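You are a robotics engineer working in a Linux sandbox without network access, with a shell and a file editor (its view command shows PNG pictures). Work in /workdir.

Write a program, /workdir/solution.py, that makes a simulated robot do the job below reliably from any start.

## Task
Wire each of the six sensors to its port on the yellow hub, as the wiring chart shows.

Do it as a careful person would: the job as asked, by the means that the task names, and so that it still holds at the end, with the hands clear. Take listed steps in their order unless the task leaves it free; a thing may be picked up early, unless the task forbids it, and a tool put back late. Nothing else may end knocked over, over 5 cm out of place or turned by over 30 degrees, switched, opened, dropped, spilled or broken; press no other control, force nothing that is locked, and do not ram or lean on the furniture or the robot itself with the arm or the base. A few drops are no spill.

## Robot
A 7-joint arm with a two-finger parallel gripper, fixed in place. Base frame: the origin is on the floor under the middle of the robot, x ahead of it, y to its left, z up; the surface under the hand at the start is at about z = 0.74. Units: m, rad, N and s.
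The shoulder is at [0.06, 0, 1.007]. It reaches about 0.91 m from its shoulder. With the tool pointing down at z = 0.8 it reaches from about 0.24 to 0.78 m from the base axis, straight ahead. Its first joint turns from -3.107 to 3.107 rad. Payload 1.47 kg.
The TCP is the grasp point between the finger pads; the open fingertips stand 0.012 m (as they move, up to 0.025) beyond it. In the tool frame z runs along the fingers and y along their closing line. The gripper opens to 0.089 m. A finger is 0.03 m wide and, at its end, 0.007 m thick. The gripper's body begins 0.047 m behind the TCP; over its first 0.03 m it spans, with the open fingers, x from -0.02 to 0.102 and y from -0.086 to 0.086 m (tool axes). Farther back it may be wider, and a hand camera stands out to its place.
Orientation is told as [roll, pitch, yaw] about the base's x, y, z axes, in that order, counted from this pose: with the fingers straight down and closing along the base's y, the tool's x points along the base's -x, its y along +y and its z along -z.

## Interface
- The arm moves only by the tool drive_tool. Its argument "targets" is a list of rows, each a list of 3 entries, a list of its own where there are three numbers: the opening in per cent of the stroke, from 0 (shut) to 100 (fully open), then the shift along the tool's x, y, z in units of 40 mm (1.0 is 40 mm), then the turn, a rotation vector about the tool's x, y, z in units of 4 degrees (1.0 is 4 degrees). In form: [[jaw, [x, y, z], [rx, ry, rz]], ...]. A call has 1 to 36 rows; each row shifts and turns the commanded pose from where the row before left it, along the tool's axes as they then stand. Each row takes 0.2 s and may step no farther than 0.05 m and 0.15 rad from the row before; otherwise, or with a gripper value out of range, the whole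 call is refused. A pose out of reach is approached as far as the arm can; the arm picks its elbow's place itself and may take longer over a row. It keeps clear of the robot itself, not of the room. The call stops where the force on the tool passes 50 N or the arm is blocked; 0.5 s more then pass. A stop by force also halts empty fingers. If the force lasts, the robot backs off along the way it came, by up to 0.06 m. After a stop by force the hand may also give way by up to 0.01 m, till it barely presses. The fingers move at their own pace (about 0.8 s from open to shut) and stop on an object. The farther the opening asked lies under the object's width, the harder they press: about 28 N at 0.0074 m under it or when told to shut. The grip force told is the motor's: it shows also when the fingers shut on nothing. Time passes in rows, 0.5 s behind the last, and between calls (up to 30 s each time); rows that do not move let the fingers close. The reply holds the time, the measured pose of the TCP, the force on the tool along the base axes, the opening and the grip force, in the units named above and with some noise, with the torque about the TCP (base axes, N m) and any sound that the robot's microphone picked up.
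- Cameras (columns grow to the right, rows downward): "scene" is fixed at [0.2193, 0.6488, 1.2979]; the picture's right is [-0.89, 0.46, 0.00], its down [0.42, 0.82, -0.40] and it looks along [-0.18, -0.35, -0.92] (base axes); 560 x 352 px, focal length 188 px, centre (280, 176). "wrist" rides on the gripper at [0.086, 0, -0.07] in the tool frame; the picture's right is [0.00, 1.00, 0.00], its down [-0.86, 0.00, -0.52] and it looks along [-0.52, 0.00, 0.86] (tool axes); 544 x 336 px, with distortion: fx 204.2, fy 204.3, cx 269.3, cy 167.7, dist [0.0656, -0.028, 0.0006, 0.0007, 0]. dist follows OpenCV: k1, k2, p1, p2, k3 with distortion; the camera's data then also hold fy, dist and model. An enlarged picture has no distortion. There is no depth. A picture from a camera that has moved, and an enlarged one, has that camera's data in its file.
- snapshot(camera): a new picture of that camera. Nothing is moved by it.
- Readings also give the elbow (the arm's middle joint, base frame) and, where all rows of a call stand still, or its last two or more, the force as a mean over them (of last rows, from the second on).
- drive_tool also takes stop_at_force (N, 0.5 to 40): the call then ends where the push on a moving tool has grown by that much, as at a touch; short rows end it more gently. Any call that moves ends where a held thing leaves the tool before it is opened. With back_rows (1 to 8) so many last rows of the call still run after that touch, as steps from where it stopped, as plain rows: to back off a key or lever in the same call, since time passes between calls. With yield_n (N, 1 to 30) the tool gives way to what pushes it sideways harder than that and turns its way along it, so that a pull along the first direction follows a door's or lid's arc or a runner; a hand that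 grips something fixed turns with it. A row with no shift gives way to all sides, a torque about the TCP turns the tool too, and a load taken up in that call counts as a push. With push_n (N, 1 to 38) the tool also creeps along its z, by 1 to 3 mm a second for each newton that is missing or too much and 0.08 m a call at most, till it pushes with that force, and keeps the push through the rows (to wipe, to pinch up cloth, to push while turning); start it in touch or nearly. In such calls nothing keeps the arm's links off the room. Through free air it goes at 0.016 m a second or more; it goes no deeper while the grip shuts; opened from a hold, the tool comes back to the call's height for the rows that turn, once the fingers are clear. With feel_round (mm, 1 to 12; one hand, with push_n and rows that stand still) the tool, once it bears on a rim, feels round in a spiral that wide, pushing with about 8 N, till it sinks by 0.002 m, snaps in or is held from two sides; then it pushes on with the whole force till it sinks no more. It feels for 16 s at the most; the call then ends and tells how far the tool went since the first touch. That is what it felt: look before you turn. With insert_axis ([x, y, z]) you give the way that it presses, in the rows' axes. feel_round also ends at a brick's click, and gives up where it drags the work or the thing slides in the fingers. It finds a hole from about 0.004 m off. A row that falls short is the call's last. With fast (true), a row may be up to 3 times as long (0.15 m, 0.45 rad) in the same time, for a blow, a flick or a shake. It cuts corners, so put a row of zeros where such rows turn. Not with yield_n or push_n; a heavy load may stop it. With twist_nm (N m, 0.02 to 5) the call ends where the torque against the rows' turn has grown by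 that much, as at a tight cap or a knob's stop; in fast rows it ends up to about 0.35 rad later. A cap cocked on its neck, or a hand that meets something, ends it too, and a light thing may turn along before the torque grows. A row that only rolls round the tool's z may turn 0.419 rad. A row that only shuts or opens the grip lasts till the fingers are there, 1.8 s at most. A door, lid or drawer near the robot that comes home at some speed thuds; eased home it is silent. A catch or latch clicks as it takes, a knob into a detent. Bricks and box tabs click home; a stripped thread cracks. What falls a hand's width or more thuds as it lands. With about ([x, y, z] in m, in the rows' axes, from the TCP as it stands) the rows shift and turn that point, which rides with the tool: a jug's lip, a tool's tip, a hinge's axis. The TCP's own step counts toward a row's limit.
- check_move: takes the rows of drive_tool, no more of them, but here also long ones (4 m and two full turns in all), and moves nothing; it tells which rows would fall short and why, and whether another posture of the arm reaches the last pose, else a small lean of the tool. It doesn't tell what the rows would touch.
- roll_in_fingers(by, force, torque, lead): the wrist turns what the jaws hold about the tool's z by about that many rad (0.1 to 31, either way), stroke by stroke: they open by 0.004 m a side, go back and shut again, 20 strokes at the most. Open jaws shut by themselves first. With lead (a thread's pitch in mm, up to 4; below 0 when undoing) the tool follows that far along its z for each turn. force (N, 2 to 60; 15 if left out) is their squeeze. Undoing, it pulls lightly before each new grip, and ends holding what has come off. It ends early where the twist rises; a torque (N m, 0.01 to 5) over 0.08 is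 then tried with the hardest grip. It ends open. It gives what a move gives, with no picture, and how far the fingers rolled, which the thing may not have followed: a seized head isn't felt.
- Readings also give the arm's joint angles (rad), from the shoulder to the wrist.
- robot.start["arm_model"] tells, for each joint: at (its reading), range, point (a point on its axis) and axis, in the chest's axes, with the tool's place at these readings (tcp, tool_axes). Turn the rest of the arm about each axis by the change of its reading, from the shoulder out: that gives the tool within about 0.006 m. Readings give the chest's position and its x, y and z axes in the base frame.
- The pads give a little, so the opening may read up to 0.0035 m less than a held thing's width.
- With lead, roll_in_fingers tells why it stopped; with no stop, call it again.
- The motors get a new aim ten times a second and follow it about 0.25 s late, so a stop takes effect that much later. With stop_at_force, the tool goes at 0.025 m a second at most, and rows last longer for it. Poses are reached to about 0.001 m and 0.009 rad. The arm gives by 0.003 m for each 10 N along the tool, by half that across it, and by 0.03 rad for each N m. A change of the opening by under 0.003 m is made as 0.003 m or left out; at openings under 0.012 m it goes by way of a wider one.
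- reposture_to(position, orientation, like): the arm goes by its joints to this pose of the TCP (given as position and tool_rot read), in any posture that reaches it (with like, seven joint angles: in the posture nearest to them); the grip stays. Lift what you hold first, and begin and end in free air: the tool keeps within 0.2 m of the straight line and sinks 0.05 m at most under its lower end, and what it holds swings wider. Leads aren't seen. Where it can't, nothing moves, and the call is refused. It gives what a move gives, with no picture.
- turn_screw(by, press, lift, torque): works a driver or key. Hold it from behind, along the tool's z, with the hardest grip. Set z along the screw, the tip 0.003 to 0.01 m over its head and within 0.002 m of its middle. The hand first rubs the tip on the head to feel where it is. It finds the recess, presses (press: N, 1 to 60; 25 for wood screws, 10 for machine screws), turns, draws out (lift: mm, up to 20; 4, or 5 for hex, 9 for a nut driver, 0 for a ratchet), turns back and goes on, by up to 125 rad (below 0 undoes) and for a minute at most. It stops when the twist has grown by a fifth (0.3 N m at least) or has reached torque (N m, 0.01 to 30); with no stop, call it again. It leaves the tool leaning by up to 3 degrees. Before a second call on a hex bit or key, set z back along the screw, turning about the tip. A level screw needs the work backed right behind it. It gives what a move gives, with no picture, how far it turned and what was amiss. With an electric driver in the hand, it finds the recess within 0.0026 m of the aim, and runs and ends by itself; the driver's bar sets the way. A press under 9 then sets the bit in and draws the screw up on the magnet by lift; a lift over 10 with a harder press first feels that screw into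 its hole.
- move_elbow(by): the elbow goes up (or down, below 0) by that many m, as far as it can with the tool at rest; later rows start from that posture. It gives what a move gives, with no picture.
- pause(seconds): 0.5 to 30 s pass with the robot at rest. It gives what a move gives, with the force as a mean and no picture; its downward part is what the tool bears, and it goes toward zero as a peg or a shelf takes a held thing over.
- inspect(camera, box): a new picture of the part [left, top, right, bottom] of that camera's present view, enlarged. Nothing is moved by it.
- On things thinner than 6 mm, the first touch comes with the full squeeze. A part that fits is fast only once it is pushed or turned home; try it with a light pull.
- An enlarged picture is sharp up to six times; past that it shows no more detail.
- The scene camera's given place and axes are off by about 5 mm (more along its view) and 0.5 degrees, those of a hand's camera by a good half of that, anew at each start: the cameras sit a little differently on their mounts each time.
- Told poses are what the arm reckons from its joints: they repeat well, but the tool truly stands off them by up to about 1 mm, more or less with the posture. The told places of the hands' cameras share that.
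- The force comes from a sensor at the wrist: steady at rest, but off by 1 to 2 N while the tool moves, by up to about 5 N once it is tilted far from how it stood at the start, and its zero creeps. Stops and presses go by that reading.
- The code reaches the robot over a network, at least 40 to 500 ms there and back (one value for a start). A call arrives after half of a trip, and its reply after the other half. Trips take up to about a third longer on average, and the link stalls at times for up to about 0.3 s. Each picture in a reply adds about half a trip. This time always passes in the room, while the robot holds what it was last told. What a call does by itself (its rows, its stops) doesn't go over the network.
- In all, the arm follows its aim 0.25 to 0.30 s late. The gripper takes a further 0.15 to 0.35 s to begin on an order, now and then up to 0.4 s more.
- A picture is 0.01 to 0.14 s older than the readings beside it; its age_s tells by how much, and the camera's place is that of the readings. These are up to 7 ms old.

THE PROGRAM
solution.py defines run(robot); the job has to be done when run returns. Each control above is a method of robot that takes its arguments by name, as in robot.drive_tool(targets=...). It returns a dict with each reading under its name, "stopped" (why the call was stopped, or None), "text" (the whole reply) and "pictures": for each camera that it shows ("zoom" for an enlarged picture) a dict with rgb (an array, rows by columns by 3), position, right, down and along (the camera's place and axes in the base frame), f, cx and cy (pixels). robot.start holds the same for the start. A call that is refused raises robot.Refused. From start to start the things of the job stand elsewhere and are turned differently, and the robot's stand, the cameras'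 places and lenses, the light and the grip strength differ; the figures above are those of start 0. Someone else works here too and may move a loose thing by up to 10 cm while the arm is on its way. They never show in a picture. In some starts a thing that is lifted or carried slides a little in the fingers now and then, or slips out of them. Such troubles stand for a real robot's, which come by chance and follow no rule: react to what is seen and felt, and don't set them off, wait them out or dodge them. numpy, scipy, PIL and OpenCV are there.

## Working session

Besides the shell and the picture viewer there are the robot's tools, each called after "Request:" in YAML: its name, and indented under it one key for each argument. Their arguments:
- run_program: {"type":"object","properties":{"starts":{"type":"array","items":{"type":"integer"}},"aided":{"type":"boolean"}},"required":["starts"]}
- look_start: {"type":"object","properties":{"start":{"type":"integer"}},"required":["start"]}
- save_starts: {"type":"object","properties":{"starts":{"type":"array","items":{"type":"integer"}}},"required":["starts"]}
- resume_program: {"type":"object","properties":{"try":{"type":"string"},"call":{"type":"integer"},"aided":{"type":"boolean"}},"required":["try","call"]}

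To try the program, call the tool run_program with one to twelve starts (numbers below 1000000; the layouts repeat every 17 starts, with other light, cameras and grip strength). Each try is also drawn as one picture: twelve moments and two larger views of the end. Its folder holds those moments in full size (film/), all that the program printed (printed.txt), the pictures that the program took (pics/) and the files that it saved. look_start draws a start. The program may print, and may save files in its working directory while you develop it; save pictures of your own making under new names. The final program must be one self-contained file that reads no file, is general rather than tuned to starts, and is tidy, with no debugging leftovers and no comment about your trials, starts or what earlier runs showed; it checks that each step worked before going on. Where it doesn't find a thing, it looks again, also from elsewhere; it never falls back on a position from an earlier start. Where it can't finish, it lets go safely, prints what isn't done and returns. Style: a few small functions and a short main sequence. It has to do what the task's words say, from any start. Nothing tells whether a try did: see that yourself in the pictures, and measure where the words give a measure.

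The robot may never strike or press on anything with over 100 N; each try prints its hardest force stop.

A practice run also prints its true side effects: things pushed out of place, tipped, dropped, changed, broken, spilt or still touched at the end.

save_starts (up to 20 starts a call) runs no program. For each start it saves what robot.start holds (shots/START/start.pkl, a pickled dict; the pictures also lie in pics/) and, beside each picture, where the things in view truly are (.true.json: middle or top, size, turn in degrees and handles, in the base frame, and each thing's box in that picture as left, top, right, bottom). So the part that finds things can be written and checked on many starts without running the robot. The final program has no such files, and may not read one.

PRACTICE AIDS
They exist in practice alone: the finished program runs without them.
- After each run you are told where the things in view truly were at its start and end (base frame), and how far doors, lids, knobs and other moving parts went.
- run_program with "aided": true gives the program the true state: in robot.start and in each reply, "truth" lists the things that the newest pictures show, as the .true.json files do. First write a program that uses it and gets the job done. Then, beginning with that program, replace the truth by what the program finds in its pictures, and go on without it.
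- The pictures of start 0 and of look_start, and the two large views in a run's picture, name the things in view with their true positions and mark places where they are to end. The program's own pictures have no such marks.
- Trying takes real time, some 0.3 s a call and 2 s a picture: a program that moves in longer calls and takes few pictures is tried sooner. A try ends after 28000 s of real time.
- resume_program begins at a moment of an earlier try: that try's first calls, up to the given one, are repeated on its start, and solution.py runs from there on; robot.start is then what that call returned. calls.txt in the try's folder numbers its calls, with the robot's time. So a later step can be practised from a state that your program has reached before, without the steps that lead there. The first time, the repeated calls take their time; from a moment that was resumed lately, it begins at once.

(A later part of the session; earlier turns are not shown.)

```bash
cd /workdir; cat src/h_plan.py
```

```text
# ---------------------------------------------------------------- choosing grasps

PLUG_BALLS = np.array([[0, 0, 1, 7], [0, 0, -6, 7], [0, 0, -13, 7], [0, 0, -20, 7], [0, 0, -28, 3], [0, 0, -32.5, 3],
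                       [9, 0, 0, 4.5], [13, 0, 0, 4.5], [17, 0, 0, 4]]) * MM
ROOM = np.vstack([BLOCKS, FITTINGS, TABLE - [0, 0, 4 * MM], FURNITURE])
BOOT_HOLD = PAD_HALF + 8.1 * MM


def plug_balls(plug):
    return np.c_[plug(PLUG_BALLS[:, :3]), PLUG_BALLS[:, 3]]


def box_outline(boxes):
    """Points on the edges and faces of boxes, closer together on small ones."""
    points = []
    for low, high in boxes:
        counts = np.clip(np.ceil((high - low) / (16 * MM)).astype(int) + 1, 2, 4)
        cells = grid(*[np.linspace(0, 1, count) for count in counts])
        points.append(low + cells[((cells == 0) | (cells == 1)).sum(1) >= 2] * (high - low))
    return np.vstack(points)


def room_clearance(places, turns, opening):
    """How far the hand stays from the fixed things at each of some poses."""
    points = (places[:, None] + box_outline(hand_boxes(opening)) @ turns.transpose(0, 2, 1)).astype(np.float32)
    near = [box for box in ROOM if (box[0] < points.max((0, 1)) + 0.01).all() and (box[1] > points.min((0, 1)) - 0.01).all()]
    return box_distance(points, np.array(near, np.float32)).min(1)


def touched(places, turns, boxes, balls):
    """For each pose of the hand and each ball, how much the ball is in the way of some boxes on the hand (0 to 1)."""
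    local = ((balls[None, :, :3] - places[:, None]) @ turns).astype(np.float32)
    return np.clip((balls[:, 3] + 1.5 * MM - box_distance(local, boxes.astype(np.float32))) / (3 * MM), 0, 1)


class Scene:
    """The plugs and leads that a round of views shows."""

    def __init__(self, views, plugs, leads):
        self.views, self.plugs, self.leads = views, plugs, leads

    def without(self, lead, kept=None):
        """The scene as it is once a lead has been taken up, but for one plug that may be kept."""
        plugs = [plug for plug in self.plugs if plug is kept or plug not in lead.plugs]
        return Scene(self.views, plugs, [other for other in self.leads if other is not lead])

    def obstacles(self, near, reach, without=None, skipped=()):
        """Balls for the plugs and cords round a place, with a weight that tells how bad it is to touch each."""
        balls = [np.c_[plug_balls(plug), np.full(len(PLUG_BALLS), 2.0)] for plug in self.plugs if plug is not without]
        for lead in self.leads:
            sure = lead.sure > 0.1
            sure[list(skipped) if lead is without else []] = False
            balls.append(np.c_[lead.cord[sure], np.tile([CORD_RADIUS, 0.35], (sure.sum(), 1))])
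        balls = np.vstack(balls + [np.zeros((0, 5))])
        return balls[norm(balls[:, :3] - near) < reach]


class Grasp:
    """A pose and an opening from which the fingers close on a plug, or on the cord at one of its points."""

    def __init__(self, cost, hand, opening, width, plug=None, index=None):
        self.cost, self.hand, self.opening, self.width, self.plug, self.index = cost, hand, opening, width, plug, index


NO_GRASP = Grasp(np.inf, None, 0, 0)


def best_hand(arm, hands, costs, opening, balls, foreign, sweep):
    """The cheapest of some poses of the hand that is in reach and free, with its cost.

    With a sweep, which is how far the hand is to turn afterwards, it may take hold either way round."""
    if not hands:
        return np.inf, None
    if sweep is not None:
        hands = hands + [Pose(hand.p, hand.R * [-1, -1, 1]) for hand in hands]
    places, turns = np.array([hand.p for hand in hands]), np.array([hand.R for hand in hands])
    if sweep is not None:
        rolls = wrap(bearing(arm.outward(places)) - bearing(turns[:, :, 0]))
        costs = np.tile(costs, 2) + 0.03 * np.abs(rolls) + np.clip(np.abs(rolls - sweep) - 2.6, 0, 1.5)
    lean = np.arccos(np.clip(-turns[:, 2, 2], -1, 1))
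    costs = np.where(lean < 0.8, costs + 1.2 * lean ** 2, np.inf)
    free = np.isfinite(costs)
    if free.any():
        costs[free] = np.where(room_clearance(places[free], turns[free], opening) > 1.5 * MM, costs[free], np.inf)
    free = np.nonzero(np.isfinite(costs))[0]
    jaws = np.array([[[-PAD_HALF, -opening / 2, -45 * MM], [PAD_HALF, opening / 2, TIP_Z]]])
    costs[free] += touched(places[free], turns[free], hand_boxes(opening), balls) @ balls[:, 4]
    costs[free] += touched(places[free], turns[free], jaws, foreign) @ foreign[:, 4]
    for k in np.argsort(costs)[:len(free)]:
        if costs[k] < 6 and arm.reaches(hands[k], hands[k].moved(-0.06 * hands[k].R[:, 2])):
            return costs[k], hands[k]
    return np.inf, None


def hand_on(thing, roll, pitch, held_at):
    """The hand turned against a thing from the straight hold, so that the thing's origin is at a place in the tool frame."""
    R = thing.R @ turn(EX * roll) @ DOWN @ turn(EY * pitch)
    return Pose(thing.p - R @ held_at, R)


def lowest_point(hand, opening):
    return hand.p[2] + (finger_boxes(opening) * hand.R[2]).min(1).sum(1).min()


def stood(hand, opening, floor, cord):
    """The hand drawn back along its fingers till these stand neither in the floor nor in a piece of cord."""
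    x, y, z = np.abs(hand.local(cord)).T
    under = (x < PAD_HALF + MM) & (np.abs(y - opening / 2 - 3.5 * MM) < 5 * MM)
    back = max((floor - lowest_point(hand, opening)) / max(-hand.R[2, 2], 0.5), (TIP_Z + MM - z[under]).max(initial=0))
    return hand.moved(-back * hand.R[:, 2])


def depth_of(hand, point):
    """How far a point lies behind the fingertips, in mm."""
    return (TIP_Z - hand.local(point)[2]) / MM


class Site:
    """What lies round a plug: its floor, its own cord by the boot, the obstacles, and those that must not come between the jaws.

    The sweep is None for a plug that is to be put in; one that is only to be moved may have its cord pressed flat."""

    def __init__(self, scene, lead, plug, sweep):
        bottom = plug(PLUG_SKIN)[:, 2].min()
        self.floor = max(bottom, -2 * MM) if bottom < 2 * MM else 0.0
        cord = lead.cord[:11] if plug is lead.plugs[0] else lead.cord[:-12:-1]
        low = self.floor + CORD_RADIUS
        self.sweep, self.cord = sweep, np.clip(cord, [-1, -1, low], [1, 1, 1 if sweep is None else low])
        self.hook = angle_between(plug.R[:, 0], cord[10] - cord[6])
        self.balls = scene.obstacles(plug.p, 0.17, plug)
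        own = cdist(self.balls[:, :3], cord).min(1) < 0.1 * MM
        self.balls[own, 4] = 0.08
        self.foreign = self.balls[~own]

    def best_hand(self, arm, hands, costs, opening):
        return best_hand(arm, hands, np.array(costs), opening, self.balls, self.foreign, self.sweep)


def boot_grasp(arm, site, plug, opening):
    from_above, level = np.arctan2(-plug.R[2, 1], plug.R[2, 2]), np.arcsin(plug.R[2, 0])
    hands, costs, pitches = [], [], np.r_[np.linspace(-0.45, 0.45, 7), level - [0.04, 0.12, 0.2]]
    for lean, pitch, depth in grid([0, -0.15, 0.15, -0.35, 0.35, -0.6, 0.6], pitches[np.abs(pitches) < 0.55], [8, 5.5, 4]):
        roll = wrap(from_above + lean)
        if abs(roll) < 1.95:
            hand = hand_on(plug, roll, pitch, [BOOT_HOLD, 0, TIP_Z - (depth - 12 * np.sin(pitch)) * MM])
            hands.append(stood(hand, opening, site.floor, site.cord))
            shallow = max(0, 6.5 - depth_of(hands[-1], plug(EX * 12 * MM)))
            costs.append(0.3 + 1.2 * pitch ** 2 + 0.03 * shallow ** 3 + 0.03 * shallow + max(0, abs(roll) - 1.6))
    return Grasp(*site.best_hand(arm, hands, costs, opening), opening, BOOT_WIDTH, plug)


def body_grasp(arm, site, plug, opening):
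    choices = grid([0, -0.25, 0.25], np.linspace(-0.45, 0.45, 7), [0, 8, -8], [12, 6]) if plug.R[2, 2] > 0.4 else np.zeros((0, 4))
    hands = [stood(hand_on(plug, roll, pitch, [x * MM, 0, TIP_Z - depth * MM]), opening, site.floor, site.cord)
             for roll, pitch, x, depth in choices]
    shallow = np.array([12 - depth_of(hand, plug.p) for hand in hands])
    costs = choices[:, :3] ** 2 @ [8, 2, 0.003] + 0.002 * shallow ** 3
    return Grasp(*site.best_hand(arm, hands, costs, opening), opening, BODY_WIDTH, plug)


def side_grasp(arm, site, plug, opening):
    """A grasp across the body of a lying plug, good for laying it elsewhere."""
    hands, costs = [], []
    for roll, along, depth in grid([0, -0.3, 0.3], [-24, -18, -10], [7, 4, 11]) if abs(plug.R[2, 2]) < 0.85 else ():
        spot = Pose(plug(EZ * along * MM), axes_from(EZ, plug.R[:, 2]))
        hand = stood(hand_on(spot, roll, 0, EZ * (TIP_Z - depth * MM)), opening, site.floor, site.cord)
        axis = hand.local(plug(np.outer(np.arange(-26, 6), EZ) * MM))
        gripped = ((np.abs(axis[:, 0]) < PAD_HALF) & (axis[:, 2] < TIP_Z - 2.5 * MM)).sum()
        if gripped > 8 and box_distance(hand.local(plug(PLUG_BALLS[6:, :3])), finger_boxes(BODY_WIDTH)).min() > 4.5 * MM:
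            hands.append(hand)
            crossed = (np.abs(hand.local(site.cord)[:, :2]) < [PAD_HALF + 3 * MM, 7 * MM]).all(1).any()
            costs.append(0.05 * max(0, 18 - gripped) + 0.3 * (depth_of(hand, spot.p) < 5) + 2 * crossed)
    return Grasp(*site.best_hand(arm, hands, costs, opening), opening, BODY_WIDTH, plug)


def plug_grasp(arm, site, plug):
    """The best grasp on a plug. To be put in, it is taken by its body if it stands, else by its boot."""
    kinds = [(boot_grasp, 22, 0), (boot_grasp, 15, 0.25), (boot_grasp, 32, 0.15), (body_grasp, 28, 0), (body_grasp, 21, 0.3)]
    if site.sweep is not None:
        kinds = [(side_grasp, 26, 0), (side_grasp, 20, 0.3)] + kinds
    best = NO_GRASP
    for kind, opening, extra in kinds:
        if best.cost > extra + 0.3:
            grasp = kind(arm, site, plug, opening * MM)
            grasp.cost = extra + grasp.cost * (1 if site.sweep is None or kind is side_grasp else 0.5)
            best = min(best, grasp, key=lambda g: g.cost)
    return best


def cord_grasp(arm, scene, lead, wish):
    """The best pinch on a cord; wish gives a cost for each of its points."""
    best, opening = NO_GRASP, 16 * MM
    wish = wish + 3 * np.clip(0.5 - lead.sure, 0, 1) + 0.3 * np.clip(6 - box_distance(lead.cord, SOLIDS) / MM, 0, 4)
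    wish = wish + 8 * np.maximum(lead.cord[:, 2] - 0.08, 0)
    for k in sorted(range(4, len(lead.cord) - 4, 2), key=lambda k: wish[k]):
        along, place = unit(lead.cord[k + 2] - lead.cord[k - 2]), np.maximum(lead.cord[k], [-1, -1, CORD_RADIUS])
        if wish[k] + 0.2 > best.cost or abs(along[2]) > 0.75 or lead.sure[k] < 0.25:
            continue
        hands, costs = [], []
        for roll, pitch, depth in grid([0, -0.3, 0.3], [0, -0.3, 0.3, -0.6, 0.6], [7, 4, 2] + [14] * int(place[2] > 0.07)):
            spot = Pose(place, axes_from(EZ, along))
            hand = hand_on(spot, roll, pitch, [-np.sign(pitch) * 11 * MM * (depth < 5), 0, TIP_Z - depth * MM])
            hands.append(stood(hand, opening, 0, lead.cord[:0]))
            depth = depth_of(hands[-1], place)
            costs.append(wish[k] + along[2] ** 2 + 0.06 * max(0, 5 - depth) ** 2 - 0.01 * depth if depth > 1 else np.inf)
        balls = scene.obstacles(place, 0.17)
        foreign = scene.obstacles(place, 0.06, lead, range(max(0, k - 5), min(len(lead.cord), k + 6)))
        grasp = Grasp(*best_hand(arm, hands, np.array(costs), opening, balls, foreign, 0), opening, 2 * CORD_RADIUS, index=k)
        best = min(best, grasp, key=lambda g: g.cost)
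    return best


# ---------------------------------------------------------------- choosing places

# Points on the top edges of the board's walls, with x pointing away from the wall.
WALLS = ([Pose([20 * MM, y * MM, TOP], np.eye(3)) for y in np.r_[-100:101:20, (SENSORS[:, 1:2] / MM + [-14, 14]).ravel()]]
         + [Pose([-50 * MM, y * MM, TOP], turn(EZ * np.pi)) for y in range(-100, 101, 20)]
         + [Pose([-12 * MM, side * 302 * MM, TOP], turn(EZ * side * np.pi / 2)) for side in (1, -1)])
PIN_BALL, PIN_RADIUS = 32.5 * MM, 2.7 * MM
TETHER = 0.265
DRAWN = 0.36
LANE = -0.165


def cord_root(plug):
    """Where the cord has left a plug's boot and is free to bend."""
    return plug([35 * MM, 0, 0])


def stretch(plug, anchor):
    """How much of the tether it takes to join a plug to an anchor."""
    way = anchor - cord_root(plug)
    return norm(way) + 8 * MM * angle_between(plug.R[:, 0], way)


def brushed(plugs, balls):
    """How much each ball is in the way of a plug that goes through some poses (0 to 1)."""
    own = np.vstack([plug_balls(plug) for plug in plugs])
    gaps = cdist(balls[:, :3], own[:, :3]) - own[:, 3] - balls[:, 3:4]
    return np.clip((1.5 * MM - gaps.min(1)) / (3 * MM), 0, 1)


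def path_cost(hands, plugs, opening, balls):
    """How bad it is to take the hand and the plug in it through some poses."""
    places, turns = np.array([hand.p for hand in hands]), np.array([hand.R for hand in hands])
    if room_clearance(places, turns, opening).min() < MM:
        return np.inf
    balls = balls[norm(balls[:, :3] - places[0]) < 0.2]
    return (touched(places, turns, hand_boxes(opening), balls).max(0) + 2 * brushed(plugs, balls)) @ balls[:, 4]


def held_roll(held):
    """How far a held plug's pin is turned about the boot, away from along the fingers."""
    return np.arctan2(held.R[2, 1], -held.R[2, 2])


def roll_path(held, wall):
    """Poses of the hand and the plug that turn the pin down against a wall."""
    roll = held_roll(held)
    start = max(0.45, np.pi / 2 - abs(roll))

    def plug_at(rise, slope):
        depth = np.interp(rise, [0.45, 1.0], [11, 4.5]) * MM
        place = [PIN_RADIUS + PIN_BALL * np.cos(rise), 0, PIN_BALL * np.sin(rise) - depth]
        return wall @ Pose(place, axes_from([np.cos(slope), 0, np.sin(slope)], -np.sign(roll) * EY))

    rises, slopes = np.linspace(start, np.pi / 2, 9), np.linspace(start, np.pi / 2 - abs(roll), 9)
    return [plug_at(rise, slope) @ held.inverse() for rise, slope in zip(rises, slopes)], [plug_at(rise, rise) for rise in rises]


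def best_wall(arm, balls, held, socket, anchor):
    """The freest piece of wall near a socket at which to turn the held plug; None if its pin points down already."""
    if abs(held_roll(held)) < 0.3:
        return None
    costs = []
    for wall in WALLS:
        hands, plugs = (poses[::2] for poses in roll_path(held, wall))
        above = [[pose.moved(EZ * rise) for pose in (poses[0], poses[-1]) for rise in (0.02, 0.04)] for poses in (hands, plugs)]
        costs.append(6 * norm(wall.p - SOCKETS[socket]) + path_cost(hands + above[0], plugs + above[1], BOOT_WIDTH, balls))
        if anchor is not None:
            costs[-1] += 300 * max(0, max(stretch(plug, anchor) for plug in plugs) - TETHER + 0.02)
    for k in np.argsort(costs):
        if costs[k] < 15 and arm.reaches(*roll_path(held, WALLS[k])[0][::8]):
            return WALLS[k]
    raise Setback("there is no free wall to turn the plug at")


def plug_over(socket, heading, gap):
    """An upright plug with its pin's tip so far above a socket; at heading 0 its boot points at the robot."""
    return Pose(SOCKETS[socket] - PIN_TIP + gap * EZ, turn(EZ * (np.pi + heading)))


def stands_in(plug, socket):
    x, y, z = plug(PIN_TIP) - SOCKETS[socket]
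    return np.hypot(x, y) < 4 * MM and z < -2 * MM and plug.R[2, 2] > 0.96


def best_heading(arm, balls, held, socket, partner):
    """The way for a plug's boot to point: to the robot's side, a little to the other end, and clear of the rest."""
    wish = np.sign(SOCKETS[socket, 1] - SOCKETS[partner, 1]) * (0.15 if socket < 6 else 0.45)
    wish *= norm(SOCKETS[socket] - SOCKETS[partner]) > 0.15
    headings, costs = wish + np.arange(-6, 7) * 0.15, []
    for heading in headings:
        plugs = [plug_over(socket, heading, gap) for gap in (HOME, 5 * MM, 25 * MM)]
        hands = [plug @ held.inverse() for plug in plugs]
        costs.append(3 * (heading - wish) ** 2 + path_cost(hands, plugs, 18 * MM, balls) if arm.reaches(hands[0]) else np.inf)
    return headings[np.argmin(costs)]


def crowding(places, balls, reach):
    """How much lies within some reach of each place, seen from above."""
    return np.clip(1 - cdist(places[:, :2], balls[:, :2]) / reach, 0, 1) @ balls[:, 4]


def landing_spot(balls, stops, partner):
    """A free place on the robot's side for a loose plug, from which its cord just reaches some stops."""
    spots = grid(LANE + np.array([-0.03, -0.015, 0]), np.arange(-0.4, 0.41, 0.02), [0])
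    slack = cdist(spots, stops).max(1) - 0.35
    costs = crowding(spots, balls, 0.08) + (slack / 0.03) ** 2 + 5 * norm(spots - SOCKETS[partner]) + 10 * np.abs(spots[:, 0] - LANE + 0.015)
    return spots[costs.argmin()]


def drawn_end(balls, anchor, loose, socket):
    """A free place on the robot's side at which a cord ends that is drawn out straight from its seated plug."""
    ends = anchor * [1, 1, 0] + [[x, side * np.sqrt(DRAWN ** 2 - x ** 2), 0] for x in (-0.16, -0.18, -0.2) for side in (1, -1)]
    costs = sum(crowding(loose + (ends - loose) * share, balls, 0.06) for share in np.linspace(0.3, 1.1, 4))
    costs += 10 * norm(ends - loose) + 2 * norm(ends - socket) + 10 * np.abs(ends[:, 0] + 0.18)
    return ends[(costs + 100 * np.maximum(np.abs(ends[:, 1]) - 0.41, 0)).argmin()]


def unwinding(lead, *ways):
    """How far a lead's second plug has to turn, the way round that opens its cord, to point its boot along that and then some ways."""
    plug = lead.plugs[1]
    bearings = np.unwrap(bearing(np.vstack([plug.R[:, 0], lead.cord[::-1] - plug.p, *ways])))
    return bearings[-1] - bearings[0]


def laid_flat(held, place, way):
    """The pose of the hand that lays the held plug on the table at a place, as flat as may be, its boot pointing some way."""
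    turns = [axes_from(side * np.cross(way, EZ), way * [1, 1, 0]) @ held.R.T for side in (1, -1)]
    lean, heading = split_tilt(min(turns, key=lambda R: R[2, 2]))
    hand = Pose(np.zeros(3), join_tilt(unit(lean) * min(norm(lean), 0.5), heading))
    lowest = hand(np.vstack([held(PLUG_SKIN), box_outline(finger_boxes(0.025))]))[:, 2].min()
    return hand.moved((place - hand(held.p)) * [1, 1, 0] + EZ * (MM - lowest))


def best_lane(arm, balls, tail, near):
    """Start and end of a free stretch of table along which to lay a loose lead's tail.

    It lies behind the strip, from where no lead can reach over the table's edge and slide off."""
    lanes = grid([0.14, 0.165, 0.19], np.arange(-0.18, 0.28, 0.03), [1, -1])
    ends = lanes * [1, 1, 0]
    starts = ends + np.outer(lanes[:, 2], EY) * 0.9 * tail
    costs = sum(weight * crowding(ends + (starts - ends) * share, balls, 0.07) for share, weight in ((0, 1), (0.2, 0.5), (0.6, 0.1), (1, 0.1)))
    costs += 2 * norm(starts - near) + 15 * ends[:, 0] + 2 * np.abs(starts[:, 1]) + 100 * np.maximum(np.abs(starts[:, 1]) - 0.27, 0)
    k = next((k for k in np.argsort(costs) if arm.reaches(Pose(ends[k] + 0.09 * EZ, turn(-0.33 * EY) @ DOWN))), costs.argmin())
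    return starts[k], ends[k]
```

```bash
cd /workdir; cat src/g_cord.py src/j_bench.py; cat dev/main.py dev/util.py dev/sub.py
```

```text
# ---------------------------------------------------------------- tracing cords

COLOURS = ("yellow", "white", "black", "green", "red", "purple")
YELLOW, WHITE, BLACK, GREEN, RED, PURPLE, GREY, ORANGE, BLUE = range(9)
# Tints as (log red over green, log blue over both), against the white of the labels.
TINTS = ((YELLOW, 0.2, -1.0), (GREEN, -0.5, -0.1), (RED, 0.95, -0.5), (RED, 0.65, -0.3), (PURPLE, 0.35, 0.4),
         (GREY, 0.0, 0.0), (GREY, 0.15, -0.25), (ORANGE, 0.8, -0.9), (ORANGE, 0.5, -0.5), (BLUE, -0.14, 0.27))
CORD_STEP = 5 * MM
BENDS = np.array([[0.0, 0.0]] + [[size * np.cos(a), size * np.sin(a)] for k, size in enumerate((0.15, 0.35, 0.7))
                                 for a in (np.arange(6) + k / 2) * np.pi / 3])


def label_white(views):
    points = (SENSORS[:, None] + grid(np.linspace(-37, -20, 8), np.linspace(-22, 22, 12), [1]) * MM).reshape(-1, 3)
    return np.percentile(np.vstack([v.sample(v.smooth(), points)[v.sees(points)] for v in views]), 70, axis=0)


def colour_classes(view, white, width):
    """The class of each pixel; width is that of a cord, in pixels."""
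    red, green, blue = cv2.split(np.log((view.smooth() + 5) / (white + 5).astype(np.float32)))
    a, b, light = red - green, blue - (red + green) / 2, (red + green + blue) / 3
    nearest = np.argmin([(a - np.float32(x)) ** 2 + (b - np.float32(y)) ** 2 for _, x, y in TINTS], 0)
    classes = np.array([tint[0] for tint in TINTS], np.uint8)[nearest]
    groove = cv2.morphologyEx(light, cv2.MORPH_BLACKHAT, np.ones((int(2 * width) | 1,) * 2))
    classes[(classes == GREY) & (light > -0.9)] = WHITE
    classes[(classes == GREY) & (light < -1.35)] = BLACK
    classes[np.isin(classes, (GREY, BLUE, YELLOW, ORANGE)) & (green < -1.3) & (red < -1.1) & (groove > 0.3)] = BLACK
    return classes


def solid_depth(view, plugs):
    """How far along the view the board, a finger or a plug stops the sight, for every second pixel."""
    rows, columns = view.rgb.shape[:2]
    x, y = np.meshgrid(np.arange(0.5, columns, 2) - view.centre[0], np.arange(0.5, rows, 2) - view.centre[1])
    rays = np.dstack([x, y, np.full(x.shape, view.f)]) @ view.camera.R.T / view.f
    depth = np.full(x.shape, 9, np.float32)
    for frame, boxes in ((ORIGIN, BLOCKS), (view.hand, finger_boxes(view.opening) + np.array([[-MM], [MM]]))):
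        slow = np.moveaxis(1 / (rays @ frame.R + 1e-9), -1, 0).astype(np.float32)
        for low, high in (boxes - frame.local(view.camera.p)).astype(np.float32):
            a, b = low[:, None, None] * slow, high[:, None, None] * slow
            enter, leave = np.minimum(a, b).max(0), np.maximum(a, b).min(0)
            depth = np.where((enter < leave) & (enter > 0), np.minimum(depth, enter), depth)
    x, y, z = np.moveaxis(view.camera.p + rays * depth[..., None], -1, 0) / MM
    on_board, on_top = (depth < 9) & (z < 47), (np.abs(z - 5) < 0.1) | (np.abs(z - 20.5) < 0.1)
    view.cache["like"] = {WHITE: on_board & (on_top | (x > 60)),
                          BLACK: on_board & ~on_top & ((x > 60) | (np.abs(y) > 116))}
    for plug, corners in itertools.product([p for p in plugs if view.shows(p.p, -50)], RIMS[:4]):
        covered = np.zeros(depth.shape, np.uint8)
        cv2.fillConvexPoly(covered, cv2.convexHull((view.project(plug(corners)) / 2).astype(np.int32)), 1)
        depth[covered > 0] = np.minimum(depth[covered > 0], view.camera.local(plug(corners.mean(0)))[2] - 4 * MM)
    return depth


def cord_map(view, white, colour, level):
    """For each pixel, how well it suits the middle of a cord of this colour: 100 well, 0 no telling, -100 not at all."""
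    width = 2 * CORD_RADIUS * view.f / (view.camera.p[2] - level)
    if "classes" not in view.cache:
        view.cache["classes"] = colour_classes(view, white, width)
    classes = view.cache["classes"]
    own = (classes == colour).astype(np.uint8)
    depth = cv2.distanceTransform(own, cv2.DIST_L2, 3) - cv2.distanceTransform(1 - own, cv2.DIST_L2, 3)
    value = np.clip(cv2.GaussianBlur(depth, (0, 0), 0.8) / (0.4 * width), np.where(classes == BLUE, -1, -0.6), 1)
    value[cv2.morphologyEx(own, cv2.MORPH_OPEN, np.ones((int(1.9 * width) | 1,) * 2)) > 0] = 0
    if colour in view.cache["like"]:
        like = cv2.dilate(cv2.resize(view.cache["like"][colour].astype(np.uint8), own.shape[::-1]), np.ones((3, 3)))
        value[(like > 0) & (value > 0)] *= 0.25
    return np.round(100 * value).astype(np.int8)


def stack(images):
    size = np.max([image.shape for image in images], 0)
    return np.array([np.pad(image, [(0, rest) for rest in size - image.shape]) for image in images])


class CordField:
    """Tells how well points in space suit a cord of one colour, by all views that see them; it lies at about a level."""

    def __init__(self, views, solid, white, colour, level=0.02):
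        self.maps = stack([cord_map(view, white, colour, level) for view in views])
        self.solid, self.ceiling = solid, level + 0.12
        lenses = [np.array([[v.f, 0, v.centre[0] + 0.5], [0, v.f, v.centre[1] + 0.5], [0, 0, 1]]) @ v.camera.R.T for v in views]
        self.lenses = np.array([np.c_[lens, -lens @ v.camera.p] for lens, v in zip(lenses, views)], np.float32)

    def __call__(self, points):
        x, y, z = np.moveaxis(self.lenses @ np.c_[points, np.ones(len(points))].T.astype(np.float32), 1, 0)
        x, y = x / np.maximum(z, MM), y / np.maximum(z, MM)
        v, k = np.nonzero((z > 0.03) & (x >= 0) & (y >= 0) & (x < self.maps.shape[2]) & (y < self.maps.shape[1]))
        x, y = x[v, k].astype(int), y[v, k].astype(int)
        seen = z[v, k] < self.solid[v, y // 2, x // 2] + MM
        value = np.bincount(k, seen * self.maps[v, y, x] / 100, len(points)) / (np.bincount(k, seen, len(points)) + 0.7)
        return value - 1.5 * inside_board(points) - 10 * np.maximum(points[:, 2] - self.ceiling, 0)


def inside_board(points):
    x, y, z = points.T
    inside = z < 0.5 * MM
    for low, high in BLOCKS:
        inside |= (z < high[2]) & (x > low[0]) & (x < high[0]) & (y > low[1]) & (y < high[1])
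    return inside


def trace(field, plug, steps, ends=(), width=250):
    """Follow a cord from a plug's boot, to that of one of the ends if any are given.

    Gives its mean merit, its points and the plug at which it ends."""
    ways = unit(np.c_[np.ones(len(BENDS)), 5 * BENDS]) @ plug.R.T
    points, merit = np.tile(plug(BOOT_END), (len(ways), 1)), np.zeros(len(ways))
    boots = np.array([end(BOOT_END) for end in ends])
    history, best = [], (-np.inf, 0, 0)
    for step in range(steps + (3 if ends else 0)):
        side = unit(np.cross(ways, [0.3, 0.5, 0.81]))[:, None]
        ways = unit(ways[:, None] + BENDS[:, :1] * side + BENDS[:, 1:] * np.cross(ways[:, None], side)).reshape(-1, 3)
        points = np.repeat(points, len(BENDS), 0) + CORD_STEP * ways
        merit = (merit[:, None] - 1.5 * norm(BENDS) ** 2).ravel() + field(points)
        miss = cdist(points, boots).min(1) / CORD_STEP if ends else 0 * merit
        order = np.argsort(2 * np.maximum(miss - 0.9 * max(steps - step, 0) - 1, 0) - merit)[:6 * width]
        cells = np.c_[points[order] / (3 * MM), ways[order] * 2].round().astype(int) @ 61 ** np.arange(6)
        keep = order[np.sort(np.unique(cells, return_index=True)[1])[:width]]
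        points, ways, merit = points[keep], ways[keep], merit[keep]
        history.append((points, keep // len(BENDS)))
        if step >= steps - (4 if ends else 1):
            final = merit - 2.5 * miss[keep]
            best = max(best, (final.max() / (step + 1), step, final.argmax()))
    cord, k = [], best[2]
    for points, parents in history[best[1]::-1]:
        cord, k = [points[k]] + cord, parents[k]
    cord = np.array([plug(BOOT_END)] + cord)
    cord[1:-1] = (cord[:-2] + 2 * cord[1:-1] + cord[2:]) / 4
    return best[0], cord, ends[norm(boots - cord[-1]).argmin()] if ends else None


def boot_fit(field, plug):
    """How well the cord at a plug's boot suits a field's colour, up to 2."""
    return trace(field, plug, 4, width=20)[0] + trace(field, plug, 10, width=30)[0]


class Lead:
    """A cord as points from the first plug to the second, which may not have been found."""

    def __init__(self, colour, plugs, cord, clarity):
        self.colour, self.plugs, self.cord, self.clarity = colour, plugs, cord, clarity

    @property
    def sure(self):
        return np.convolve(self.clarity, np.ones(5) / 5, "same")

    def begin_at(self, plug):
        if plug is not self.plugs[0]:
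            self.plugs, self.cord, self.clarity = self.plugs[::-1], self.cord[::-1], self.clarity[::-1]


def find_leads(views, white, plugs, known):
    """Trace the cords from plug to plug, the clearest first; of some plugs the cord's colour is known."""
    solid = stack([solid_depth(view, plugs) for view in views])
    fields = {colour: CordField(views, solid, white, colour) for colour in range(len(COLOURS))}
    fit = {(plug, colour): 9 * (known[plug] == colour) if plug in known else boot_fit(field, plug)
           for plug in plugs for colour, field in fields.items()}
    plugs, leads, steps = list(plugs), [], round(CORD_LENGTH / CORD_STEP)
    for paired, least in ((True, 0.45), (True, 0.15), (False, 0.0)):
        if not plugs or not fields:
            break
        slots, traces = list(fields) * 2, []
        for row, column in zip(*linear_sum_assignment([[-fit[plug, colour] for colour in slots] for plug in plugs])):
            plug, colour = plugs[row], slots[column]
            sure = {end for end in known if known[end] == colour}
            ends = [end for end in plugs if paired and end is not plug and norm(end.p - plug.p) < CORD_LENGTH + 0.04
                    and {plug, end} & set(known) == sure]
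            if ends or (not paired and {plug} & set(known) == sure):
                traces.append((*trace(fields[colour], plug, steps, ends), plug, colour))
        for merit, cord, end, plug, colour in sorted(traces, key=lambda t: -t[0]):
            own = [plug, end] if paired else [plug]
            if merit > least and colour in fields and all(p in plugs for p in own):
                leads.append(Lead(colour, own, cord, fields.pop(colour)(cord)))
                plugs = [p for p in plugs if p not in own]
    return leads


# ---------------------------------------------------------------- looking at the bench

CLEAR = 0.17
# Places for the camera, each with the x at which it looks and the pitch of the hand.
STANDPOINTS = np.array([(0, y, 0.03, 0.45) for y in (-0.33, -0.11, 0.11, 0.33)]
                       + [(0.18, y, 0.16, 0.45) for y in (-0.37, -0.19, 0, 0.19, 0.37)]
                       + [(-0.06, y, -0.135, 0.1) for y in (-0.24, 0, 0.24)]
                       + [(-0.15, y, -0.145, 0.25) for y in (-0.36, -0.12, 0.12, 0.36)])


class Bench:
    """The arm and its camera at the board, and what is known of the job."""

    def __init__(self, robot):
        self.robot, self.arm = robot, Arm(robot)
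        self.eyes = Eyes(robot, self.arm)
        self.white, self.wiring = None, []
        self.seated, self.colours, self.tried = {}, {}, []
        self.rest = None

    def stand_at(self, eye, spin=0.0, pitch=0.45, roll=0.0):
        """Bring the camera to a place, or as near to it as the arm reaches."""
        outward = self.arm.outward(eye)
        for shift, more_spin, more_pitch in grid(sorted(np.arange(-0.25, 0.15, 0.025), key=abs), [0, 0.5, -0.5], [0, 0.2, -0.2]):
            R = turn(EZ * (np.pi + spin + more_spin)) @ DOWN @ turn(EY * (pitch + more_pitch)) @ turn(EX * roll)
            pose = Pose(eye + shift * outward - R @ self.eyes.seat.p, R)
            if self.arm.reaches(pose):
                self.arm.travel(pose, CLEAR)
                return self.arm.raise_elbow()

    def look_round(self, interest=None):
        """Views from all standpoints, or from those that show some places of interest."""
        left = [stand for stand in STANDPOINTS if interest is None
                or ((np.abs(interest[:, 0] - stand[2]) < 0.14) & (np.abs(interest[:, 1] - stand[1]) < 0.28)).any()]
        self.arm.jaw, views = FULL_OPENING, []
        while left:
            x, y, aim, pitch = left.pop(norm(np.array(left)[:, :2] - self.arm.pose.p[:2]).argmin())
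            self.stand_at(np.array([x, y, 0.29]), pitch=pitch)
            views += [self.eyes.look_at([aim, np.clip(y + side, -0.32, 0.32), 0], 1.7) for side in (-0.13, 0.13)]
        return views

    def settle_in(self, aside):
        """Find the board and how the camera sits on the hand; gives the views taken for that, from so far aside."""
        self.arm.frame = find_board(View(self.robot.snapshot(camera="scene")["pictures"]["scene"]))
        self.arm.jaw = FULL_OPENING
        self.stand_at(np.array([0.1, aside, 0.38]), pitch=0.3)
        self.arm.frame = find_board(self.eyes.look_at([0.05, 0, 0], 1.05).placed(ORIGIN, ORIGIN))
        views = []
        for side in (-1, 1):
            self.stand_at(np.array([0.06, aside + 0.1 * side, 0.28]), 1.3 * side, -0.1, -0.25 * side)
            views += [self.eyes.look_at([0.03, side * y, 0.03], 2.2) for y in (0.07, -0.06)]
        views += self.look_round(HOLES)
        self.arm.frame, self.eyes.mount = calibrate(views, self.arm.frame)
        self.white = label_white(views)
        return views

    def learn_wiring(self, board_views):
        for eye, spin in (([0.02, 0, 0.42], 3.0), ([-0.03, 0.05, 0.46], -2.9), ([0, -0.05, 0.38], 2.8)):
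            self.stand_at(np.array(eye), spin, -0.8)
            try:
                self.wiring = read_chart(self.eyes.look_at(CHART([0, -0.14, 0]), 1.1), board_views)
                return
            except Setback as setback:
                print("Looking again:", setback)
        raise Setback("the chart could not be read")

    def check_seated(self, views):
        """Note how the seated plugs are turned now, and forget those that have come out."""
        for socket, plug in list(self.seated.items()):
            seen, others = views_of(views, plug.p), [other for other in self.seated.values() if other is not plug]
            if len(seen) >= 2:
                eyes, rays = outline_rays(seen, plug.p, 110, others)
                turned = [plug_over(socket, heading, HOME) for heading in np.arange(-np.pi, np.pi, 0.07)]
                plug = self.seated[socket] = max(turned, key=lambda t: np.exp(-(silhouette(t, eyes, rays)[0] / MM) ** 2).sum())
                if orange_share(plug, seen) < 0.4 or refine_plug(plug, seen, others)[0].p[2] > plug.p[2] + 5 * MM:
                    del self.seated[socket]

    def scene_in(self, views):
        self.check_seated(views)
        known = {plug: self.colours[socket] for socket, plug in self.seated.items()}
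        plugs = list(known) + find_plugs(views, list(known))
        scene = Scene(views, plugs, find_leads(views, self.white, plugs, known))
        for view in views:
            view.cache.clear()
        return scene

exec(open('/workdir/dev/cfg.py').read())
B=[None]
class Enough(BaseException): pass
def N(): return B[0].robot.n
def keep(name,im): cv2.imwrite('d%04d_%s.jpg'%(N(),name),im)
def scene_pic(name,point=None,zoom=3):
    b=B[0];v=View(b.robot.start['pictures']['scene']).placed(b.arm.frame,ORIGIN)
    c=v.project(b.arm.pose.p if point is None else point);h=np.array([280,176])/zoom;c=np.clip(c,h,np.array([560,352])-h)
    keep(name,b.robot.inspect(camera='scene',box=np.r_[c-h,c+h].tolist())['pictures']['zoom']['rgb'][:,:,::-1])
def wrapf(name,before=None,after=None):
    f=globals()[name]
    def g(*a,**k):
        if before: before(*a,**k)
        r=f(*a,**k)
        if after: after(r,*a,**k)
        return r
    globals()[name]=g
_look=Eyes.look_at;LAST=[]
def look(s,*a): v=_look(s,*a);LAST[:]=LAST[-1:]+[v];return v
Eyes.look_at=look
mm=lambda p:np.round(np.asarray(p)*1e3).astype(int).tolist()
STEP=[0]
def b_step(bench,scene):
    save(bench,scene);STEP[0]+=1
    LOG('== call',N(),'t=%.0f'%bench.robot.t,'real %.0f'%(time.time()-T0),'seated',sorted(bench.seated),'views',len(scene.views),'plugs',len(scene.plugs),' '.join('%s%d:%.2f'%(COLOURS[l.colour][0],len(l.plugs),l.clarity.mean()) for l in scene.leads))
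    if STEP[0]>STEPS: raise Enough()
wrapf('next_step',b_step)
def b_take(bench,scene,lead,g): LOG(' take',COLOURS[lead.colour],'cord %d'%g.index if g.plug is None else 'plug w%.0f roll %.2f'%(g.width*1e3,held_roll(g.hand.inverse()@g.plug)),'cost %.1f'%g.cost,'at',mm(g.hand.p),'z',g.hand.R[:,2].round(2))
def a_take(r,bench,scene,lead,g): keep('take',draw(LAST[-1],[] if g.plug is None else [bench.arm.pose@r],pts=(bench.arm.pose@r).p[None]));LOG('  down',N(),'F',bench.arm.force.round(1),'open %.1f'%(bench.arm.opening*1e3),'depth',((TIP_Z-r([[.008,0,0],[.02,0,0]])[:,2])*1e3).round(1))
wrapf('take',b_take,a_take)
wrapf('lift_free',None,lambda r,arm,end,tail,*a:(scene_pic('hang',arm.pose.p-EZ*tail*.6,2) if PICS else 0))
wrapf('land',lambda arm,spot,tail,goal,*a:LOG(' land',N(),mm(spot),'->',mm(goal.p)))
def b_roll(arm,held,wall): LOG(' roll',N(),'wall',mm(wall.p[:2]),'roll %.2f'%held_roll(held))
wrapf('roll_upright',b_roll)
wrapf('push_in',lambda b,h,s,hd:LOG(' push',N(),'socket',s,'heading %.2f'%hd))
_fit=fit_held;FITS=[]
def fit_held(*a): r=_fit(*a);FITS.append(r);return r
_meas=measure_held
def measure_held(bench,held):
    FITS.clear()
    try: return _meas(bench,held)
    finally:
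        p,f=max(FITS,key=lambda t:t[1]);h=bench.arm.pose.inverse()@p
        LOG('  held',N(),'found %.2f'%f,'tip moved',((h(PIN_TIP)-held(PIN_TIP))*1e3).round(1),'roll %.2f pitch %.2f'%(held_roll(h),h.R[2,0]),'x %.1f'%(h.p[0]*1e3),'depth',((TIP_Z-h([[.008,0,0],[.02,0,0]])[:,2])*1e3).round(1),'open %.1f'%(bench.arm.opening*1e3))
        keep('held',draw(LAST[-1],[p]))
SC=[None]
_si=Bench.scene_in
def scene_in(s,v):
    before=set(s.seated);SC[0]=_si(s,v)
    if before!=set(s.seated): LOG(' UNSEATED',before-set(s.seated))
    return SC[0]
Bench.scene_in=scene_in
wrapf('choose_step',None,lambda r,*a:LOG(' step',r.action and r.action.__name__,r.sockets,'%.1f'%r.cost))
def PROBE(arm,anchor): LOG(' ran',N(),'reach %.0f'%(norm((arm.pose.p-anchor)[:2])*1e3),'F',arm.force.round(1));keep('ran',draw(B[0].eyes.look_at(arm.pose([0,0,.02]),2)))
def b_put(bench):
    import sys
    LOG(' SETBACK',N(),sys.exc_info()[1],'at',mm(bench.arm.pose.p),'F',bench.arm.force.round(1),'open %.1f'%(bench.arm.opening*1e3))
    if LAST: keep('last',draw(LAST[-1]))
    keep('fail',draw(bench.eyes.look_at(bench.arm.pose.p,1.3)));scene_pic('fail')
wrapf('put_down',b_put)
_run=run;_init=Bench.__init__
def init(s,r): _init(s,r);B[0]=s
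Bench.__init__=init
_lw=Bench.learn_wiring
def lw(bench,views): _lw(bench,views);LOG('wiring',bench.wiring,bench.wiring==[(6,1),(7,3),(8,0),(9,5),(10,2),(11,4)]);keep('chart',draw(LAST[-1]))
Bench.learn_wiring=lw
def a_wire(r,bench,v): save(bench,SC[0]);LOG('DONE',N(),sorted(bench.seated));scene_pic('done',np.zeros(3),2)
wrapf('wire_up',None,a_wire)
wrapf('push_home',lambda arm,s:LOG(' home',N(),s))
_print=print
def print(*a,**k):
    if k or not str(a[0]).startswith('Looking'): _print(*a,**k)
    elif not B[0].wiring: LOG(*a)
def run(robot):
    global T0
    T0=time.time()
    try:
        if RESUME:
            key=min(RESUME,key=lambda k:abs(pickle.load(open('/workdir/runs/%s/st%04d.pkl'%k,'rb')).get('t',0)-robot.start['t']))
            bench,scene=restore(robot,*key);B[0]=bench;wire_up(bench,scene.views)
        else: _run(Counted(robot))
    except Enough: pass
    except Exception:
        import traceback;LOG(traceback.format_exc());print('EXC')
    print('seated',len(B[0].seated),'steps',STEP[0],'t %.0f real %.0f'%(B[0].robot.t,time.time()-T0))
_press=press
def press(arm,ready,most):
    out=[];f0=[]
    def note(reply):
        r=Arm.note(arm,reply);f0.append(arm.force);f=arm.frame.R.T@(arm.force-f0[0]);d=(arm.pose.p-ready.p)*1e3
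        out.append('%.1f:%.0f'%(-d[2],f[2])+('(%.0f,%.0f|%.1f,%.1f)'%(*f[:2],*d[:2]) if 2<len(f0)<5 else ''))
        if len(f0)==1 and norm(d)>2: out.append('OFF %s joints %s'%(d.round(1),arm.joints.round(2)))
        return r
    arm.note=note
    try: r=_press(arm,ready,most)
    finally: del arm.note
    LOG('  press' if most<25 else '  cap',r[0],' '.join(out));return r
wrapf('colour_fits',None,lambda r,*a:LOG('  colours',np.round(r,1)))


import pickle, time, os
np.set_printoptions(precision=4,suppress=True,linewidth=170)
P=lambda q:(q.p,q.R)
def pack(v): return (dict(rgb=v.rgb,f=v.f,cx=v.centre[0],cy=v.centre[1],position=v.told.p,right=v.told.R[:,0],down=v.told.R[:,1],along=v.told.R[:,2]),P(v.told_hand),v.opening)
def fmt(p): return '%s z%s x%s'%((p.p*1e3).round(1),p.R[:,2].round(2),p.R[:,0].round(2))
class Counted:
    def __init__(s,robot,n=0,start=None): s.r=robot;s.n=n;s.start=start or robot.start;s.t=0;s.Refused=robot.Refused
    def __getattr__(s,k):
        f=getattr(s.r,k)
        def g(**kw):
            s.n+=1;r=f(**kw);s.t=r.get('t',s.t)
            if r.get('stopped') or 'heard' in r['text']: LOG('   call',s.n,(r.get('stopped') or '')[:40],[l for l in r['text'].split('\n') if 'heard' in l],np.round(r['ft_force'],1),'open %.4f'%r['opening'])
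            return r
        return g
def LOG(*a):
    with open('log.txt','a') as f: print(*a,file=f)
def save(bench,scene=None):
    d=dict(start=bench.robot.start,frame=P(bench.arm.frame),mount=P(bench.eyes.mount),white=bench.white,wiring=bench.wiring,seated={k:P(v) for k,v in bench.seated.items()},t=bench.robot.t,jaw=bench.arm.jaw,tried=bench.tried,colours=bench.colours)
    if scene is not None:
        d.update(views=[pack(v) for v in scene.views],plugs=[P(p) for p in scene.plugs],leads=[(l.colour,[scene.plugs.index(p) for p in l.plugs],l.cord,l.clarity) for l in scene.leads])
        cv2.imwrite('sk%04d.png'%bench.robot.n,sketch(scene.leads,scene.plugs))
    pickle.dump(d,open('st%04d.pkl'%bench.robot.n,'wb'))
def restore(robot,run,n):
    d=pickle.load(open('/workdir/runs/%s/st%04d.pkl'%(run,n),'rb'))
    bench=Bench(Counted(robot,n,d['start']) if robot else type('R',(),dict(start=d['start'])))
    bench.arm.frame,bench.eyes.mount,bench.white,bench.wiring=Pose(*d['frame']),Pose(*d['mount']),d['white'],d['wiring']
    bench.seated={k:Pose(*v) for k,v in d['seated'].items()}
    if robot: bench.arm.note(robot.start)
    bench.arm.jaw=d['jaw'];scene=None;bench.tried=d.get('tried',[])
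    if 'views' in d:
        plugs=[next((q for q in bench.seated.values() if norm(q.p-p[0])<1e-9),Pose(*p)) for p in d['plugs']]
        scene=Scene([View(p,Pose(*h),o).placed(bench.arm.frame,bench.eyes.mount) for p,h,o in d['views']],plugs,[Lead(c,[plugs[i] for i in I],cord,cl) for c,I,cord,cl in d['leads']])
    bench.colours=d.get('colours') or {k:next((l.colour for l in scene.leads if v in l.plugs),0) for k,v in bench.seated.items()}
    return bench,scene
def draw(view,plugs=(),cords=(),scale=1.0,pts=None):
    im=cv2.resize(view.rgb[:,:,::-1],None,fx=scale,fy=scale,interpolation=cv2.INTER_CUBIC)
    F=lambda P:np.round(((view.project(P)+.5)*scale-.5)*16).astype(np.int32)
    for k,p in enumerate(plugs):
        if not view.shows(p.p,-200): continue
        for part in PARTS: cv2.polylines(im,[cv2.convexHull(F(p(plug_skin((part,),0.001))))],True,(0,255,0),1,cv2.LINE_AA,4)
    for c in cords: cv2.polylines(im,[F(c)],False,(255,255,0),1,cv2.LINE_AA,4)
    if pts is not None:
        for q in F(pts): cv2.circle(im,tuple(q.tolist()),16,(255,0,255),-1,cv2.LINE_AA,4)
    return im
PAL=[(0,220,255),(255,255,255),(0,0,0),(0,200,0),(0,0,220),(200,0,160)]
def sketch(leads,plugs,w=960,h=580):
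    im=np.full((h,w,3),(150,120,100),np.uint8)
    F=lambda Q:np.c_[w/2-Q[:,1]*1000,300-Q[:,0]*1000].round().astype(np.int32)
    for lo,hi in BLOCKS[[3,0,1,2,4]]:
        a,b=F(np.array([lo,hi]));cv2.rectangle(im,a.tolist(),b.tolist(),(110,110,110) if hi[2]>.01 else (170,170,170),-1)
    for q in F(np.vstack([SOCKETS,HOLES])): cv2.circle(im,q.tolist(),6,(190,190,190),1)
    for p in plugs:
        for part in PARTS[::-1]: cv2.fillConvexPoly(im,cv2.convexHull(F(p(plug_skin((part,),.002)))),(0,130,255) if part is BODY or part is BOOT else (220,220,220))
    seg=sorted(((l.cord[k][2],k,l) for l in leads for k in range(len(l.cord)-1)),key=lambda t:t[0])
    for z,k,l in seg:
        a,b=F(l.cord[k:k+2]);cv2.line(im,a.tolist(),b.tolist(),PAL[l.colour],int(2+z/.025) if l.clarity[k]>.05 else 1)
    return im
SHOTS=[]
def shot(label,im):
    im=np.ascontiguousarray(cv2.resize(im,(480,300),interpolation=cv2.INTER_AREA));cv2.putText(im,label,(3,14),0,0.5,(0,255,255),1);SHOTS.append(im)
    L=SHOTS+[SHOTS[0]*0]*(-len(SHOTS)%4)
    cv2.imwrite('sheet.png',np.vstack([np.hstack(L[i:i+4]) for i in range(0,len(L),4)]))
def scene_shot(bench,label,point=None,zoom=3):
    v=View(bench.robot.start['pictures']['scene']).placed(bench.arm.frame,ORIGIN)
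    c=v.project(bench.arm.pose.p if point is None else point);h=np.array([280,176])/zoom;c=np.clip(c,h,np.array([560,352])-h)
    shot(label,bench.robot.inspect(camera='scene',box=np.r_[c-h,c+h].tolist())['pictures']['zoom']['rgb'][:,:,::-1])
def wrist_shot(bench,label,point,zoom=1.05,plugs=()):
    shot(label,draw(bench.eyes.look_at(point,zoom),plugs))
def sub(p,*pairs):
    p='/workdir/'+(p if '/' in p else 'src/'+p);s=open(p).read()
    for a,b in zip(pairs[::2],pairs[1::2]):
        assert a in s,(p,a);s=s.replace(a,b)
    open(p,'w').write(s)
```

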